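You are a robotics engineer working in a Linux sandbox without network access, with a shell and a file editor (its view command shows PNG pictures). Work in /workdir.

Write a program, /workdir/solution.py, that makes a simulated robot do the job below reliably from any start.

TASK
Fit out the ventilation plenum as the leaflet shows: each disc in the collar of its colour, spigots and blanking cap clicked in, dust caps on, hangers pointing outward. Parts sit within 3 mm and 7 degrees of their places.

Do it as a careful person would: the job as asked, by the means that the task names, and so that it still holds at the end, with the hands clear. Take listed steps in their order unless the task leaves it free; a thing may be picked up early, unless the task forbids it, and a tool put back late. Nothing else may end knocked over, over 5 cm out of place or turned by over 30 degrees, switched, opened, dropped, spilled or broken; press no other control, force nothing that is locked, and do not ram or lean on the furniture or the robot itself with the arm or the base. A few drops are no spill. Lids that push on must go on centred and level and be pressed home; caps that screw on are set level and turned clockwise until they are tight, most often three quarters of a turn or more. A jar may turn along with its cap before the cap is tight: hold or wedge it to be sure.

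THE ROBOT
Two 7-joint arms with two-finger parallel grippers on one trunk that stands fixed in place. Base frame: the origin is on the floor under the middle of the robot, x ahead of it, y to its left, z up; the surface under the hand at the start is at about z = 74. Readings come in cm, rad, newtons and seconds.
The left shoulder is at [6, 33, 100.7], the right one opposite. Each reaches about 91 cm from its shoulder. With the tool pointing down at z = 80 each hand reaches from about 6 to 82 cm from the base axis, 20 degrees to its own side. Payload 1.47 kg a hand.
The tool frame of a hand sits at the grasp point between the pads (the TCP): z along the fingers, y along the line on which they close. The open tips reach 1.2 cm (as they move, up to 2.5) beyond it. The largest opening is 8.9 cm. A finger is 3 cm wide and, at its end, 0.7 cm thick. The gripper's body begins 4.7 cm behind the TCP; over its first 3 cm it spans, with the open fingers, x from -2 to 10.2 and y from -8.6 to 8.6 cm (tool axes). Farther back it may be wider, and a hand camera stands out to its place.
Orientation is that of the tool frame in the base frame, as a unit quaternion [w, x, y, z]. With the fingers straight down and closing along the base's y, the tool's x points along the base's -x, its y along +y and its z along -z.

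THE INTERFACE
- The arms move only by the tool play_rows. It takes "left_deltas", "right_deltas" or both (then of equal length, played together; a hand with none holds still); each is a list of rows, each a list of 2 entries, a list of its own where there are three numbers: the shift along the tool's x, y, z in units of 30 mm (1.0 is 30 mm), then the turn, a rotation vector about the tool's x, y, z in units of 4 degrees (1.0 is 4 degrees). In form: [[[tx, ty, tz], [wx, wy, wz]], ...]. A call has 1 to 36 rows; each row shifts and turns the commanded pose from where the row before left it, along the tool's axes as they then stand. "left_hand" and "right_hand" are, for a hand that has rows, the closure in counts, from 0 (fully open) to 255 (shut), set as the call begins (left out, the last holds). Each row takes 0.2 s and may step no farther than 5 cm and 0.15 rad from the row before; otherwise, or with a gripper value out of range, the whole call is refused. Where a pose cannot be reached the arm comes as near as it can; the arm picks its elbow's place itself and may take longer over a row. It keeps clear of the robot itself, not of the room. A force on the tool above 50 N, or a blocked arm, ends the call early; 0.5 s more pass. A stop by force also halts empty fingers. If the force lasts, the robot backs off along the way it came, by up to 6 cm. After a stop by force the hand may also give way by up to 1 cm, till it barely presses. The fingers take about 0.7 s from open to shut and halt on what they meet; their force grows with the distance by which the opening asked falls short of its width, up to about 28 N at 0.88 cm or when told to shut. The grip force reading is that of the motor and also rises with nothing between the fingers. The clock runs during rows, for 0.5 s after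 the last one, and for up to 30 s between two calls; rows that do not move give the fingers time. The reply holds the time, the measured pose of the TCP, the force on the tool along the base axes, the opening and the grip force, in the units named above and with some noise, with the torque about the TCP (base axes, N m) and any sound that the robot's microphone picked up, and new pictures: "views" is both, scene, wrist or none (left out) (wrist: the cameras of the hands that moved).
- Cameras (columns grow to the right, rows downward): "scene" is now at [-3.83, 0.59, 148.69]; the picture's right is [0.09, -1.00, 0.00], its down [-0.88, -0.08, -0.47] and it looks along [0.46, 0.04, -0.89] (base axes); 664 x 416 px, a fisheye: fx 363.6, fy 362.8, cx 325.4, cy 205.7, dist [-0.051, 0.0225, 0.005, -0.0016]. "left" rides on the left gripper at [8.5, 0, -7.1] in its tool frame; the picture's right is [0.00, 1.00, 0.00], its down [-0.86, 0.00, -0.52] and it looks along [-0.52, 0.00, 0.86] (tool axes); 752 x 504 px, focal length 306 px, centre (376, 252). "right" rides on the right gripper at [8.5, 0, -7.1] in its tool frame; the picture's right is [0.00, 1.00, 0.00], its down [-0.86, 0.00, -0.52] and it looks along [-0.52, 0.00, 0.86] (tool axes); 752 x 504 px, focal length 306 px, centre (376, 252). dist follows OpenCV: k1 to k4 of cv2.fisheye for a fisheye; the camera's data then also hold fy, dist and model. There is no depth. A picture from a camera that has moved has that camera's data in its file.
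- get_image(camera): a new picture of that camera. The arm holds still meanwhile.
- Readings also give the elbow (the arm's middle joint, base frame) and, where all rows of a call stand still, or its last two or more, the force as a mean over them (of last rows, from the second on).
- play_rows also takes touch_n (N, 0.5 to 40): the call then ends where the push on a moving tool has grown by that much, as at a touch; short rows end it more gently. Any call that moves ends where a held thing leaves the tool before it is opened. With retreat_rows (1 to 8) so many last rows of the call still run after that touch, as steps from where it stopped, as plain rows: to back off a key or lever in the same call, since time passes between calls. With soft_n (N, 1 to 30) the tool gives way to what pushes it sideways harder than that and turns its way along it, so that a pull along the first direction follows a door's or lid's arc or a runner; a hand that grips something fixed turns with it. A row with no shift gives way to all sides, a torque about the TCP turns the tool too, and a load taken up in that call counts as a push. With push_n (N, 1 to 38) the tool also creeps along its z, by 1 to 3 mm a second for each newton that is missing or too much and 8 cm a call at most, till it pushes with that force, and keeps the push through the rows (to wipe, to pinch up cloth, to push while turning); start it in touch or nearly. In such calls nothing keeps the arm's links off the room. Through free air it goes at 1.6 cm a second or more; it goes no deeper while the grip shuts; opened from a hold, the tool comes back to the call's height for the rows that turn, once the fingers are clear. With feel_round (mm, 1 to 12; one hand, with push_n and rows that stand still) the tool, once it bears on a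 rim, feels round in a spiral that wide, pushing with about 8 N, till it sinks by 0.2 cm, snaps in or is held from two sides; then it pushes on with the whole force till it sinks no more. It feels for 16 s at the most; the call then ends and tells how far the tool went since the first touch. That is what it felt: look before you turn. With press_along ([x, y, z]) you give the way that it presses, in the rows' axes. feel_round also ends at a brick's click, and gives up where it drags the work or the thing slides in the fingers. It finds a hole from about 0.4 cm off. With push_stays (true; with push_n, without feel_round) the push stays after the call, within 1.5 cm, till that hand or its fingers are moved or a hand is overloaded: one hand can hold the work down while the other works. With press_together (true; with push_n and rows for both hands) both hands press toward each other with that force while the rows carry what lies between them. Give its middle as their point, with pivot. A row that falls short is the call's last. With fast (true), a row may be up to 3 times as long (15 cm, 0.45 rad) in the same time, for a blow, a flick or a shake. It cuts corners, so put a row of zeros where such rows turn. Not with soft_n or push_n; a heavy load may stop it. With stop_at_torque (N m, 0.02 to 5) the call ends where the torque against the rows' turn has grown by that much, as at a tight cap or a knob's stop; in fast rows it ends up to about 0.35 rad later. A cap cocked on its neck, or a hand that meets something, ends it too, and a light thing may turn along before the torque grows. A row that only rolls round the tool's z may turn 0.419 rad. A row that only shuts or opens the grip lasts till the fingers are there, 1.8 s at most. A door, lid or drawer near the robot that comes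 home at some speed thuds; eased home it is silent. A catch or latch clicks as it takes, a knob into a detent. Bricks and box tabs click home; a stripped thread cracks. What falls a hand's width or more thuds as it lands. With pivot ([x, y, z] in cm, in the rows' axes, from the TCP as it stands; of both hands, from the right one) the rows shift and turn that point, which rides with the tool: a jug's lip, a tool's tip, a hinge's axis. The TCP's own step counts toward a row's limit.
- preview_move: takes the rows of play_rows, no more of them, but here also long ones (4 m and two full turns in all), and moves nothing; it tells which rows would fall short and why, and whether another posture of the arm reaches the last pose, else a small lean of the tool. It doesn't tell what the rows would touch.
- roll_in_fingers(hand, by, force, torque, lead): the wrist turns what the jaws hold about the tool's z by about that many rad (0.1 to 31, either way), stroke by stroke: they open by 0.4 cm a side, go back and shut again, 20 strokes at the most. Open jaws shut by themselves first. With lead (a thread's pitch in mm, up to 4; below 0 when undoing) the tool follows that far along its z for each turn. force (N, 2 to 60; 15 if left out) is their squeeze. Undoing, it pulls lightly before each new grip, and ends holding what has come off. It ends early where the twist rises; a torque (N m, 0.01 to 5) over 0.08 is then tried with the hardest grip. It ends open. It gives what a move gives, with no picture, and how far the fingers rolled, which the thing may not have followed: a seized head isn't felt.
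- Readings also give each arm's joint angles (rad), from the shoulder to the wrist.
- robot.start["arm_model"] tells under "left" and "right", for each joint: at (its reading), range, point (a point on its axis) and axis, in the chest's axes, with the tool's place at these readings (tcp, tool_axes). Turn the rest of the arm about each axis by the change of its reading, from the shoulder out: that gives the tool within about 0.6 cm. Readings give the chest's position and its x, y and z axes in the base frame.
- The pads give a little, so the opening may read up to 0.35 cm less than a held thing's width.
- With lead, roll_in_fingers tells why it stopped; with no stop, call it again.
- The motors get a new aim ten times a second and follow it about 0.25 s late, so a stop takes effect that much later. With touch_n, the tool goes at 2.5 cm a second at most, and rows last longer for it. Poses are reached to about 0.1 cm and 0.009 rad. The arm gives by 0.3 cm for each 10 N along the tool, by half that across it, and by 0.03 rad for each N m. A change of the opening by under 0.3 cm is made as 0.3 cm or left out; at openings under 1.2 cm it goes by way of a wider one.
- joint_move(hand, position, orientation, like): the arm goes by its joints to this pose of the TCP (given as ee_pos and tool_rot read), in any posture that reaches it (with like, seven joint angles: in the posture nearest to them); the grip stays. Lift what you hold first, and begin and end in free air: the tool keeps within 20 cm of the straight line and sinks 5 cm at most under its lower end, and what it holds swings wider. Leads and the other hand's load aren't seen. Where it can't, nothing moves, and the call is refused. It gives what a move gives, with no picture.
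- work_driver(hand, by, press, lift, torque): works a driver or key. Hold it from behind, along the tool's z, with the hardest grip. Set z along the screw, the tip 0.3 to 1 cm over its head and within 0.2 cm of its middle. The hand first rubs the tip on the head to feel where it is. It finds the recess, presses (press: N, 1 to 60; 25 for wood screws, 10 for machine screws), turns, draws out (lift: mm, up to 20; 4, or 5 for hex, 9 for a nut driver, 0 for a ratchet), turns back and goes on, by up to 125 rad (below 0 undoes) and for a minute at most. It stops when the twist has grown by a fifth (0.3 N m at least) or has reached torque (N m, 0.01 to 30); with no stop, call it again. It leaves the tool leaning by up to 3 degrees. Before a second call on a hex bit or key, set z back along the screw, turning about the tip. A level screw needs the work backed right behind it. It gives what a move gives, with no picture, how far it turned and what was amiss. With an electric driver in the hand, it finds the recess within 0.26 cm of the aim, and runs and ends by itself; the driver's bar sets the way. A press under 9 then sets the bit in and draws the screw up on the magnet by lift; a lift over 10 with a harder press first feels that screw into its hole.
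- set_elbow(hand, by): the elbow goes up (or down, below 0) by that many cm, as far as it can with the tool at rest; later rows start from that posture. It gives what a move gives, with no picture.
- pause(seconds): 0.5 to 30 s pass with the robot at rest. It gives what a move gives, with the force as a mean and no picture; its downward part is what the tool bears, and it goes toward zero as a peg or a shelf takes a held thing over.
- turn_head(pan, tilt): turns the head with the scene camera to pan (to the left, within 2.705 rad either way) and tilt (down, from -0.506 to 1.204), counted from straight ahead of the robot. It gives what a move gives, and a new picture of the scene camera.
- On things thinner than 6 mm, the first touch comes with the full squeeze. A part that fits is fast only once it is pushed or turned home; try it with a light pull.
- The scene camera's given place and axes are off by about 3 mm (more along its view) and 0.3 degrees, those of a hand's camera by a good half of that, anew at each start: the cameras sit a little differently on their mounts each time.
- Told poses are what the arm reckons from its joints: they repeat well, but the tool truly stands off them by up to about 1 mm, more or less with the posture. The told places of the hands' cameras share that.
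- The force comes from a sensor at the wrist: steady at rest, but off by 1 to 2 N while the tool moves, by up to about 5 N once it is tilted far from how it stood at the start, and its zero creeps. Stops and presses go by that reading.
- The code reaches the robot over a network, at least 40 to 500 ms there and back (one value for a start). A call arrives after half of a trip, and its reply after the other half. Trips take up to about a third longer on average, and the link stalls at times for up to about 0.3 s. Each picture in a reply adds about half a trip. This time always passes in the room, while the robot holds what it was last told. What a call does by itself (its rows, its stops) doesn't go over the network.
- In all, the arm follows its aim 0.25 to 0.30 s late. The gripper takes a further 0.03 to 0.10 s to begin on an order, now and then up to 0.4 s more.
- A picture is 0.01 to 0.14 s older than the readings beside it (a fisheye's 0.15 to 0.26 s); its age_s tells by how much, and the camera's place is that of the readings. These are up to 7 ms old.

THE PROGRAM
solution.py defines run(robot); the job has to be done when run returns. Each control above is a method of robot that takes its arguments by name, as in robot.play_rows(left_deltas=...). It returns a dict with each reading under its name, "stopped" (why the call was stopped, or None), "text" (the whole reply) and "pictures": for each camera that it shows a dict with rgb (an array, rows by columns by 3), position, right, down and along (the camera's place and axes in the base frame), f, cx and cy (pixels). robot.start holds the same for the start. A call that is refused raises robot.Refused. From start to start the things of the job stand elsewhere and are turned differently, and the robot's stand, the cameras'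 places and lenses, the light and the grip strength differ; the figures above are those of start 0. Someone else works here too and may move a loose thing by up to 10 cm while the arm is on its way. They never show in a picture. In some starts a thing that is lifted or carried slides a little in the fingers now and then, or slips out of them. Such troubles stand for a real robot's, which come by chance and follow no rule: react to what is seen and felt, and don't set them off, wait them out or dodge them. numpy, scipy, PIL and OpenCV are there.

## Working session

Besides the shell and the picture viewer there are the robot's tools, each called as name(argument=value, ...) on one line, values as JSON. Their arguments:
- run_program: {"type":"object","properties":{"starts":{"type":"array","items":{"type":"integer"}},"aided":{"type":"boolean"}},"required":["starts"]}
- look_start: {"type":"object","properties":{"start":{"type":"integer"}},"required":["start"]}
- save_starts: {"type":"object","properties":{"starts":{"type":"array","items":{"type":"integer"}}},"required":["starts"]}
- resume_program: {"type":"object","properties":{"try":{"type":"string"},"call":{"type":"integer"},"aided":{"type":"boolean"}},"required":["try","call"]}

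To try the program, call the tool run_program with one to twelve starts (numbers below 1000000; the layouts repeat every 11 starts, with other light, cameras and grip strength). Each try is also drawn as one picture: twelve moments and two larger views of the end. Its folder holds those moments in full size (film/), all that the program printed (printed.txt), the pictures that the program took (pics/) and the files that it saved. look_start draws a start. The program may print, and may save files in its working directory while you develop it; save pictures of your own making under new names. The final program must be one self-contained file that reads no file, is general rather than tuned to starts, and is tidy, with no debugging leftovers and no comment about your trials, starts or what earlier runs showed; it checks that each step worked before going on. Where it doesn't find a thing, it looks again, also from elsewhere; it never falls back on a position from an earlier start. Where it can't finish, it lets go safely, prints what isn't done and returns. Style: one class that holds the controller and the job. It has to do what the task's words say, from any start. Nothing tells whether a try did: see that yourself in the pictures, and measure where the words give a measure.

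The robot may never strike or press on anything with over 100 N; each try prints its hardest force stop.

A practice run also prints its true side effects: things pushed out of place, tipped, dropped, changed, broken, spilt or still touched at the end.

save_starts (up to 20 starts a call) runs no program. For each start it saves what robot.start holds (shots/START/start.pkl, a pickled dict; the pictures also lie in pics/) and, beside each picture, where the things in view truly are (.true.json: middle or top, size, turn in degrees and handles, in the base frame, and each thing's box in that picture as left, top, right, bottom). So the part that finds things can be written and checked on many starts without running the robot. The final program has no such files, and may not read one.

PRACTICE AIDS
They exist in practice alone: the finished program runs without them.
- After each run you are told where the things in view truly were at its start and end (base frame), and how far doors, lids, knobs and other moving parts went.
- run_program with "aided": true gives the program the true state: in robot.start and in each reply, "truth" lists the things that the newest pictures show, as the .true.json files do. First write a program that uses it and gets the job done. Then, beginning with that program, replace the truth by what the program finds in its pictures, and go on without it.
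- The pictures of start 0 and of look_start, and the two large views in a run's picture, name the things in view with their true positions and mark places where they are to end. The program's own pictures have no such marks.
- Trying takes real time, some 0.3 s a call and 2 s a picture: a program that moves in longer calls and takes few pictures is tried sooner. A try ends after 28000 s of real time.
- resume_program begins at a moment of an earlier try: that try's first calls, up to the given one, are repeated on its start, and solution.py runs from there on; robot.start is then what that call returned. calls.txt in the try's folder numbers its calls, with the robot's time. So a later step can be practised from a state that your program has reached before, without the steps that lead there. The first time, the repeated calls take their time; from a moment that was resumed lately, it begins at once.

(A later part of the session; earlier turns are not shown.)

View /workdir/v/a.png

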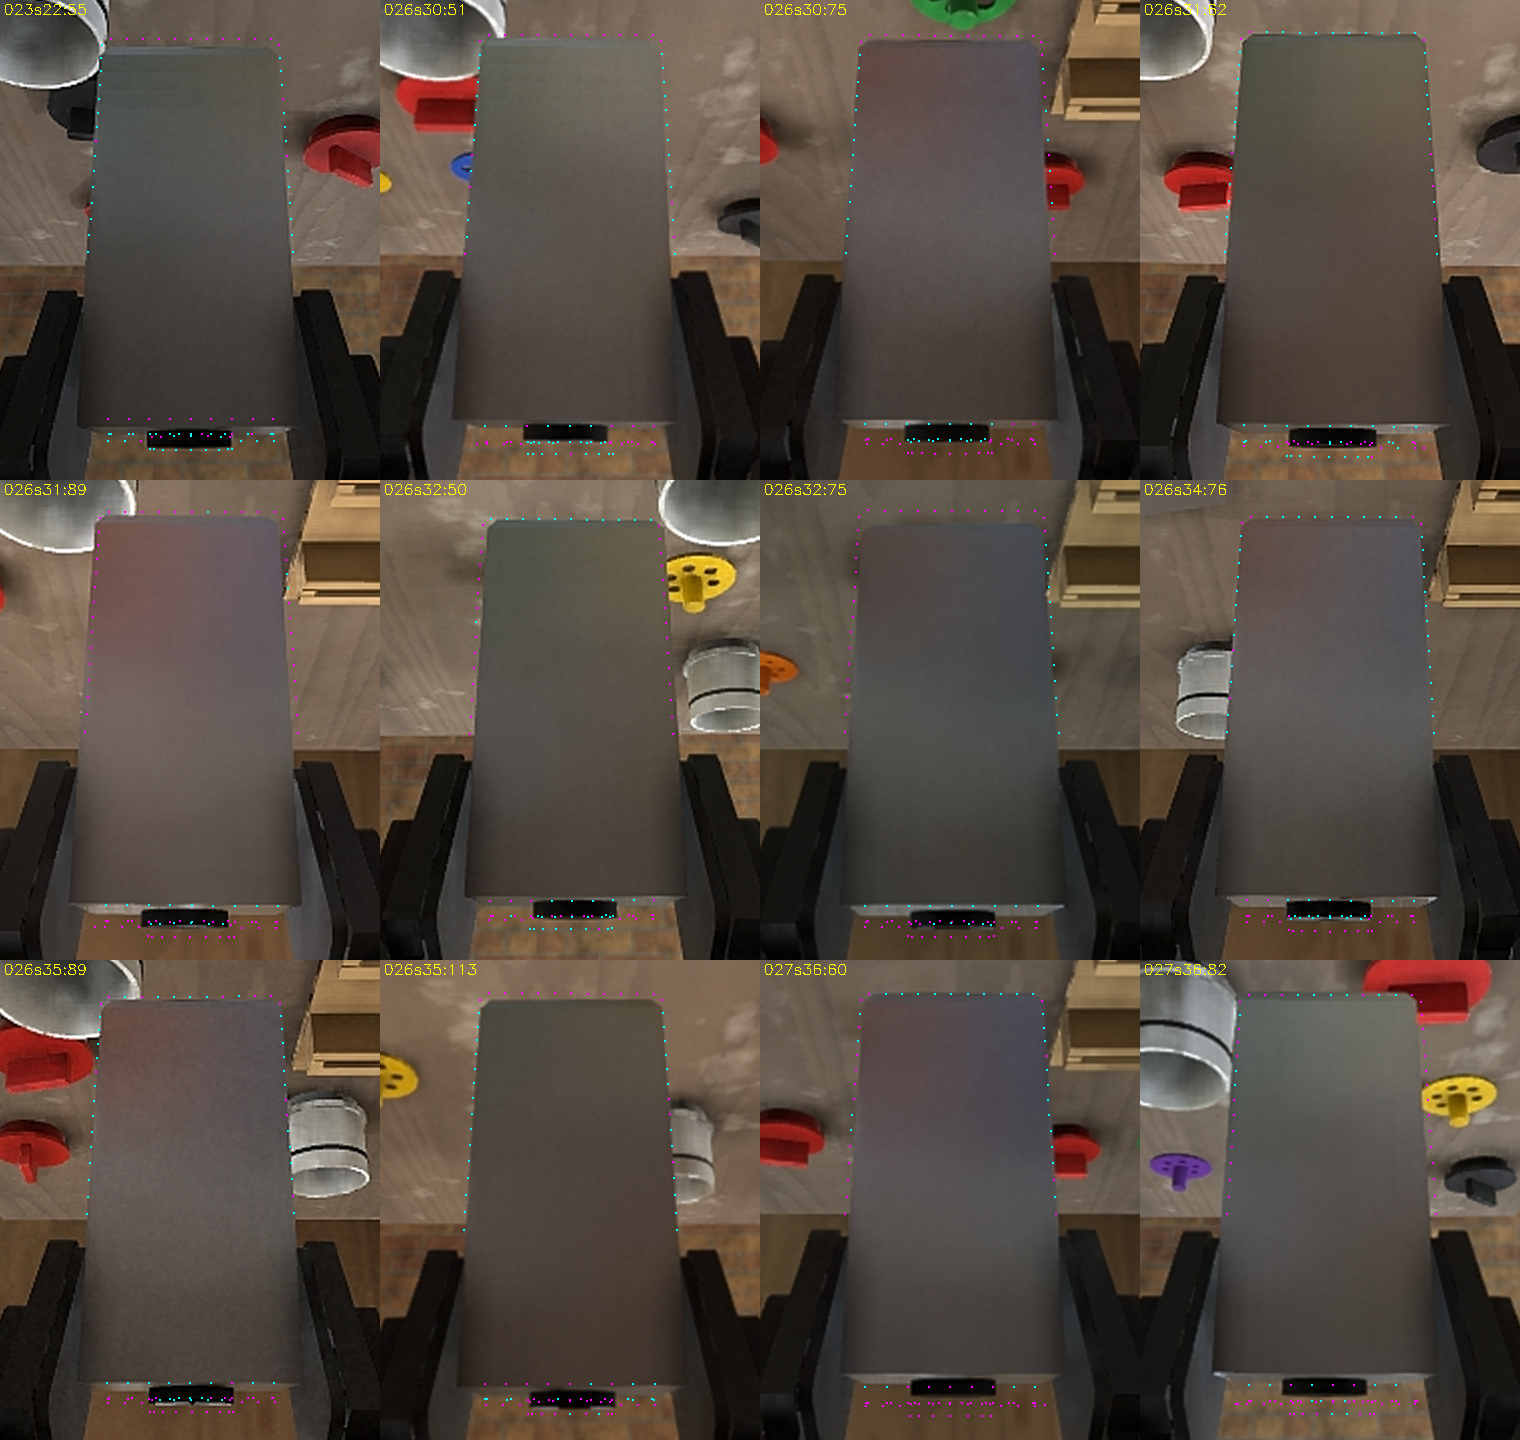

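```bash
cd /workdir && ls && wc -l src/* && cat src/10_shapes*
```

```text
__pycache__
base.py
bench.py
c0.pkl
c1.pkl
cal0.pkl
cal0L.npy
dbg.py
dv.py
e1.py
e10.py
e11.py
e12.py
e13.py
e2.py
e3.py
e4.py
e5.py
e6.py
e7.py
e8.py
e9.py
ed.py
exp.py
exp_chaos.py
exp_drop.py
fall.py
held.py
hl.py
hv.pkl
kin.py
lib.py
mg.py
mk.sh
mont.py
new.txt
o0.txt
o1.txt
old.txt
old_0.txt
old_1.txt
pics
runb.sh
runs
s22.pkl
shots
sm.py
solution.py
src
src_old
src_v1
src_v2
src_v3
src_v4
src_v5
src_v6
src_v7
src_v8
start0
t1.py
t10.py
t11.py
t12.py
t13.py
t14.py
t2.py
t3.py
t4.py
t5.py
t6.py
t7.py
t8.py
t9.py
tplan.py
ttumble.py
u1.py
u10.py
u11.py
u12.py
u13.py
u14.py
u15.py
u16.py
u17.py
u18.py
u19.py
u2.py
u20.py
u21.py
u22.py
u23.py
u24.py
u25.py
u26.py
u27.py
u28.py
u29.py
u3.py
u4.py
u5.py
u6.py
u7.py
u8.py
u9.py
v
v.png
v0.png
v1.png
w0.pkl
w1.pkl
w10.pkl
w2.pkl
w3.pkl
w4.pkl
w5.pkl
w6.pkl
w7.pkl
w8.pkl
w9.pkl
  100 src/00_head.py
  273 src/10_shapes.py
  272 src/20_vision.py
  207 src/30_maps.py
  101 src/40_arm.py
  694 src/50_job.py
 1647 total


# ---------------------------------------------------------------- shapes

def edge_samples(points, tangents, one_face, other_face):
    """Points on edges, each with its tangent and the normals of the two faces that meet there."""
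    return np.stack(np.broadcast_arrays(points, tangents, one_face, other_face), 1)


def block(x, y, z, spacing=0.35):
    ends = np.sort(np.array([x, y, z], float))
    axes, edges = np.eye(3), []
    for a, b, c in ((0, 1, 2), (1, 2, 0), (2, 0, 1)):
        length = ends[a, 1] - ends[a, 0]
        count = max(1, round(length / spacing))
        run = np.outer(ends[a, 0] + (np.arange(count) + 0.5) * length / count, axes[a])
        for i, j in itertools.product((0, 1), repeat=2):
            points = run + ends[b, i] * axes[b] + ends[c, j] * axes[c]
            edges.append(edge_samples(points, axes[a], axes[b] * (2 * i - 1), axes[c] * (2 * j - 1)))
    return Record(edges=np.concatenate(edges), corners=grid(*ends), ends=ends, radii=None)


def tube(outer, inner, z, centre=(0, 0), sides=48, spacing=0.4):
    radial, middle = circle(1, sides), np.array([*centre, 0.0])
    around = np.cross(UP, radial)
    edges = [edge_samples(middle + radius * radial + height * UP, around, side * radial, end * UP)
             for radius, side in ((outer, 1), (inner, -1)) if radius for height, end in zip(z, (-1, 1))]
    facet = around * math.tan(math.pi / sides)
    edges += [edge_samples(middle + outer * radial + height * UP, UP, radial - facet, radial + facet)
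              for height in np.arange(z[0] + spacing, z[1] - spacing / 2, spacing)]
    ends = np.array([(c - outer, c + outer) for c in centre] + [z])
    corners = np.concatenate([middle + circle(outer, 24, height) for height in z])
    return Record(edges=np.concatenate(edges), corners=corners, ends=ends, radii=(outer, inner))


def marking(points, tangents):
    """A line on a surface, which shows from every side."""
    return edge_samples(points, tangents, UP, -UP)


def ring(radius, count, centre):
    return marking(circle(radius, count) + centre, np.cross(UP, circle(1, count)))


def shape(*solids, markings=()):
    corners = np.concatenate([solid.corners for solid in solids])
    middle = (corners.min(0) + corners.max(0)) / 2
    return Record(solids=solids, edges=np.concatenate([solid.edges for solid in solids] + list(markings)),
                  corners=corners, middle=middle, radius=np.linalg.norm(corners - middle, axis=1).max())


def middle_of(thing):
    return apply(thing.pose, thing.body.middle)


def hidden(body, T, points, eye, margin):
    """Which points a shape at a pose, grown by a margin, hides from the eye."""
    points, eye = apply(inverse(T), points), apply(inverse(T), eye)
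    rays = eye - points + 1e-9
    covered = np.zeros(len(points), bool)
    for solid in body.solids:
        low, high = (solid.ends[:, 0] - margin - points) / rays, (solid.ends[:, 1] + margin - points) / rays
        enter, leave = np.minimum(low, high).max(1).clip(min=0), np.maximum(low, high).min(1).clip(max=1)
        if solid.radii is None:
            covered |= enter < leave
            continue
        offset, run = points[:, :2] - solid.ends[:2].mean(1), (rays[:, :2] ** 2).sum(1)
        nearest = -(offset * rays[:, :2]).sum(1) / run
        miss = (offset ** 2).sum(1) - nearest ** 2 * run
        outer, bore = (np.sqrt((radius ** 2 - miss).clip(min=0) / run)
                       for radius in (solid.radii[0] + margin, solid.radii[1] and solid.radii[1] - margin))
        enter, leave = np.maximum(enter, nearest - outer), np.minimum(leave, nearest + outer)
        covered |= (enter < leave) & ((enter < nearest - bore) | (leave > nearest + bore))
    return covered


def resting(body, turn, centre):
    """The pose in which a shape, turned so, touches the plane z = 0 with a point of it over the origin."""
    x, y, _ = apply(turn, centre)
    return pose((-x, -y, -apply(turn, body.corners)[:, 2].min())) @ turn


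# ---------------------------------------------------------------- the hand

FULL_OPENING = 8.88
CAMERA, CAMERA_SLANT = np.array([8.5, 0.0, -7.1]), 31.1
DOWN = spin("y", 180)


def tip_reach(opening):
    """How far the fingertips stand beyond the TCP; the fingers swing on links."""
    return math.sqrt(5.5 ** 2 - (opening / 2 - 0.9) ** 2) - 2.99


@lru_cache(maxsize=32)
def fingers(narrow, wide):
    """The room that the fingers and the palm take while the opening goes from wide to narrow."""
    tip, solids = tip_reach(narrow), [block((-2.1, 2.1), (-5.1, 5.1), (-7.5, -4.7), 1.0)]
    for side in (-1, 1):
        for half, inner, outer, back, front in ((1.5, 0, 0.75, 0.9, 0), (1.6, 0, 1.3, 4.0, 0.9),
                                                (1.3, -0.6, 2.4, 5.2, 3.9), (1.0, -0.6, 3.5, 6.4, 5.0),
                                                (1.0, -0.6, 4.2, 9.5, 6.2)):
            solids.append(block((-half, half), (side * (narrow / 2 + inner), side * (wide / 2 + outer)),
                                (tip - back, tip - front), 0.75))
    return shape(*solids)


HOUSING = shape(block((-3.6, 3.6), (-5.2, 5.2), (-15, -7), 1.2), block((-5.4, -3), (-2, 2), (-13, -7.8), 1.2),
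                block((6.8, 10.3), (-1.6, 1.6), (-9, -5.4), 0.8), block((3, 7), (-0.7, 0.7), (-11.5, -8), 1.2),
                tube(6, 0, (-32, -15), sides=16, spacing=2.5))


@lru_cache(maxsize=32)
def hand_points(narrow, wide):
    bodies = (fingers(narrow, wide), HOUSING)
    return np.concatenate([body.edges[:, 0] for body in bodies] + [body.corners for body in bodies])


# ---------------------------------------------------------------- the things of the job

BENCH_HEIGHT = 74.0
LID, COLLAR_TOP = 7.5, 8.9
COLLARS = [(0.345 + 4.14 * row, 8.48 * column) for row in (1, -1) for column in (1, 0, -1)]
PLENUM = shape(block((-9.18, 9.18), (-13.45, 13.45), (0, LID), 0.5),
               *[tube(3.03, 2.64, (LID, COLLAR_TOP), centre) for centre in COLLARS],
               *[tube(2.8, 1.72, (LID - 0.1, LID), centre) for centre in COLLARS],
               *[block((-2.4, 2.4), (side * 13.4, side * 14.6), (2.65, 6.65)) for side in (-1, 1)],
               *[block((end * 9.1, end * 10.8), (side * 6.7, side * 10.7), (0, 1.2), 2)
                 for end in (-1, 1) for side in (-1, 1)])
RACK = shape(block((-3, 3), (-7.5, 7.5), (0, 0.6)),
             *[block((-2.93, 2.93), (y - 1, y + 1), (0.6, 3.1)) for y in (-3, 4.5)])
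LEAFLET, LEAFLET_LEAN, LEAFLET_TOP = shape(block((0, 0.05), (-21, 21), (0.5, 30.2), 1.0)), 30, 27
LEAFLET_ROOM = shape(*[block((height / 2 - 0.3, 17), (-21.5, 21.5), (0, height + 2.25), 50)
                       for height in np.arange(0, LEAFLET_TOP, 2.25)])

HOLE_RADII = {"orange": 0.225, "purple": 0.29, "yellow": 0.355, "blue": 0.42, "green": 0.48}
DISCS = {colour: shape(tube(2.5, 0, (0, 0.4)), tube(0.6, 0, (0.4, 2.2), sides=16, spacing=0.7),
                       markings=[ring(radius, 8, hole) for face in (0.01, 0.39) for hole in circle(1.36, 6, face)])
         for colour, radius in HOLE_RADII.items()}
DISC = DISCS["yellow"]
BLANKING_CAP = shape(tube(2.45, 2.2, (0, 1.0)), tube(3.0, 0, (1.0, 1.4)),
                     block((-1.75, 1.75), (-0.37, 0.37), (1.4, 3.2), 0.5))
SPIGOT = shape(tube(2.45, 2.3, (0, 1.0)), tube(3.05, 2.3, (1.0, 1.4)), tube(2.8, 2.56, (1.4, 5.4)),
               markings=[ring(2.8, 48, height * UP) for height in (4.0, 4.3)])
DUST_CAP = shape(tube(2.4, 2.25, (0, 1.2)), tube(2.9, 0, (1.2, 1.5)),
                 block((-1.72, 1.72), (-0.37, 0.37), (1.5, 3.3), 0.5))
HANGER = shape(block((0, 0.2), (-2, 2), (0.05, 8.5)), block((0, 3), (-2, 2), (8.25, 8.5)),
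               tube(0.82, 0, (8.5, 8.7), (1.68, 0), sides=16),
               markings=[marking(grid([0], np.linspace(-1.8, 1.8, 10), [8.5]), (0, 1, 0))])


def rests(body, tilts, period, step, centre=None, height=0.0):
    """Poses in which a shape may lie on the bench: each tilt at headings up to its period."""
    centre = body.middle if centre is None else centre
    return [lifted(resting(body, spin("z", heading) @ spin("y", tilt), centre), height)
            for tilt in tilts for heading in range(0, period, step)]


def tumbles(body, lying, rolls):
    """Poses in which a shape may end after a fall: at all tilts, that of lying over included, and some rolls."""
    return [resting(body, spin("z", heading) @ spin("y", tilt) @ spin("z", roll), body.middle)
            for tilt in {0, 180, *np.arange(lying % 12, 180, 12)} for roll in rolls
            for heading in np.linspace(0, 360, 1 + round(29 * math.sin(math.radians(tilt))), endpoint=False)]


def grasp(point, lean, bite, width):
    """The tool's pose, leaning about its closing line, with its fingertips bite cm past a point."""
    return pose(point) @ spin("y", lean) @ DOWN @ pose((0, 0, bite - tip_reach(width)))


def grip(width, play, period, choices):
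    """Ways to hold a part: for each choice of grasp and cost, a row of the tool poses that its symmetry makes alike."""
    tools = [[spin("z", heading) @ tool for heading in range(0, 360, period)] for tool, _ in choices]
    return Record(width=width, opening=round(width + play, 1), tools=np.array(tools),
                  costs=np.array([cost for _, cost in choices]))


def top_grip(width, floor, bite, period, headings=(0,)):
    """Grasps from above on a knob, rib or tube, best with the fingertips just clear of the plate under it."""
    choices = []
    for lean, heading, spare in itertools.product(range(-30, 31, 10), headings, (0.25, 0.9)):
        height = floor + spare + 1.5 * abs(math.sin(math.radians(lean))) + bite * math.cos(math.radians(lean))
        choices.append((spin("z", heading) @ grasp((0, 0, height), lean, bite, width),
                        (lean / 18) ** 2 + 4 * (spare - 0.25)))
    return grip(width, 1.3, period, choices)


def rim_grip(width, height, period):
    """Grasps from all sides across a round part's rim."""
    return grip(width, 1.4, period, [(spin("z", heading) @ grasp((0, 0, height), lean, bite, width), 2.2 - bite)
                                     for heading in range(0, period, 15) for lean in range(0, 360, 10)
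                                     for bite in (0.5, 1.2)])


def cross_grip(width, middles, closing, bite):
    """Grasps from all sides with the closing line along the part's x or z."""
    turn = spin("z", 90) if closing == "x" else spin("x", 90)
    return grip(width, 1.8, 360, [(pose(middle) @ turn @ grasp((0, 0, 0), lean, bite, width) @ spin("z", flip), 3.0)
                                  for middle in middles for lean in range(0, 360, 15) for flip in (0, 180)])


def hanger_grip(points, leans, bites):
    """Grasps across a hanger's width; the camera is best placed where it sees the back of the plate."""
    return grip(4.0, 1.4, 360, [(grasp(point, -lean, bite, 4.0) @ spin("z", flip),
                                 ((lean - 32) / 30) ** 2 + flip / 120 + (max(bites) - bite))
                                for point in points for lean in leans for bite in bites for flip in (0, 180)])


def straddle(opening):
    """Ways to set one fingertip on a lying hanger's plate and one on its flange, so as to drag it."""
    choices = []
    for slope, lean, aside in itertools.product((12, 19, 27, 35), (-16, -8, 0, 8, 16), (-0.8, 0, 0.8)):
        on_flange = pose((opening * math.sin(math.radians(slope)), aside, 8.7)) @ spin("y", slope - 90)
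        tips = on_flange @ pose((-opening / 2, 0, 1.5 * abs(math.sin(math.radians(lean))))) @ spin("x", lean) @ DOWN
        choices += [(tips @ spin("z", flip) @ pose(-tip_reach(opening) * UP),
                     ((slope - 23) / 12) ** 2 + (lean / 10) ** 2 + abs(aside)) for flip in (90, -90)]
    return grip(opening, 0, 360, choices)


def fingertips(body, T):
    """Ways to set the shut fingertips on top of a part at a pose, so as to drag it."""
    middle = apply(T, body.middle)
    probes = middle + grid(span(0.7, 0.7), span(0.7, 0.7), np.arange(0, 4, 0.2))
    top = probes[hidden(body, T, probes, middle + 999 * UP, 0), 2].max(initial=middle[2])
    spot = inverse(T) @ pose((*middle[:2], top))
    return grip(0, 0, 360, [(spot @ spin("z", heading) @ grasp((0, 0, 0), lean, 0, 0), 3 + (lean / 20) ** 2)
                            for heading in range(0, 360, 20) for lean in range(-40, 41, 10)])


# How each kind of thing is found:
#   bodies: its shape in each colour; probe: the height at which that colour shows;
#   rests: how it may lie, the usual way first; spread: how far from its colour these are centred;
#   tumbles: how it may lie after a fall.
# How it is fitted:
#   grips: the first is for fitting it, the others only for moving it about; lays: how it is put down;
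#   seat: its height on the plenum; entry: how deep it goes in; inside: how far above its seat it is past the rim;
#   push: the force that takes it home; clicks: whether that is heard.
CLICK_FORCE = 36
HANGER_BEND = (0.6, 0, 7.6)
STRADDLE = straddle(4.0)
RELEASES = np.array([spin("z", heading) @ spin("y", lean) @ spin("x", slope) @ DOWN
                     for heading, lean, slope in grid(np.arange(0, 360, 20), span(70, 7), span(54, 27))
                     if math.hypot(lean, slope) < 71])
RACK_KIND = Record(bodies={"wood": RACK}, probe=1.0, spread=-1, rests=rests(RACK, [0], 360, 6))
KINDS = {
    "hanger": Record(
        bodies={"grey": HANGER}, probe=2.0, spread=0.9,
        rests=rests(HANGER, [71.3, 82, 93], 360, 8, HANGER_BEND) + rests(HANGER, [65], 360, 8, HANGER_BEND, 0.3),
        tumbles=tumbles(HANGER, 90, [0, 90, 180, 270]),
        grips=[hanger_grip([HANGER_BEND], range(12, 53, 5), (0.6, 0.9, 1.2)),
               hanger_grip([HANGER_BEND, *grid([0.3, 2.2], [0], [8.4]), *grid([0.1], [0], [6, 4.5, 3])],
                           range(-180, 180, 15), (0.5, 0.9)),
               cross_grip(0.2, [(0.1, 0, 5.2)], "x", 0.3)],
        lays=rests(HANGER, [71.3], 360, 30), seat=2.95, entry=3.7, inside=3.2, push=5, clicks=False),
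    "disc": Record(
        bodies=DISCS, probe=0.4, spread=-1, rests=rests(DISC, [0], 60, 10), tumbles=tumbles(DISC, 136.5, [0, 20, 40]),
        grips=[top_grip(1.2, 0.4, 0.7, 60, range(0, 60, 15)), rim_grip(5.0, 0.2, 60)],
        lays=rests(DISC, [0], 1, 1), seat=LID, entry=1.4, inside=0.9, push=6, clicks=False),
    "blanking cap": Record(
        bodies={"black": BLANKING_CAP}, probe=1.4, spread=-1, rests=rests(BLANKING_CAP, [0], 180, 10),
        tumbles=tumbles(BLANKING_CAP, 146, [0, 45, 90, 135]),
        grips=[top_grip(0.8, 1.4, 0.7, 180), rim_grip(6.0, 1.2, 180)],
        lays=rests(BLANKING_CAP, [0], 180, 30), seat=LID + 0.4, entry=1.0, inside=0.5, push=CLICK_FORCE, clicks=True),
    "spigot": Record(
        bodies={"grey": SPIGOT}, probe=2.5, spread=-1, rests=rests(SPIGOT, [0], 1, 1), tumbles=tumbles(SPIGOT, 94, [0]),
        grips=[top_grip(5.6, 1.4, 1.6, 15), rim_grip(5.6, 3.4, 15), cross_grip(5.4, [(0, 0, 2.7)], "z", 0.3)],
        lays=rests(SPIGOT, [0], 1, 1), seat=LID + 0.4, entry=1.0, inside=0.5, push=CLICK_FORCE, clicks=True),
    "dust cap": Record(
        bodies={"red": DUST_CAP}, probe=1.5, spread=-1, rests=rests(DUST_CAP, [0], 180, 10),
        tumbles=tumbles(DUST_CAP, 144, [0, 45, 90, 135]),
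        grips=[top_grip(0.8, 1.5, 0.7, 180), rim_grip(5.8, 1.35, 180)],
        lays=rests(DUST_CAP, [0], 180, 30), seat=LID + 4.6, entry=1.2, inside=1.0, push=22, clicks=False),
}
```

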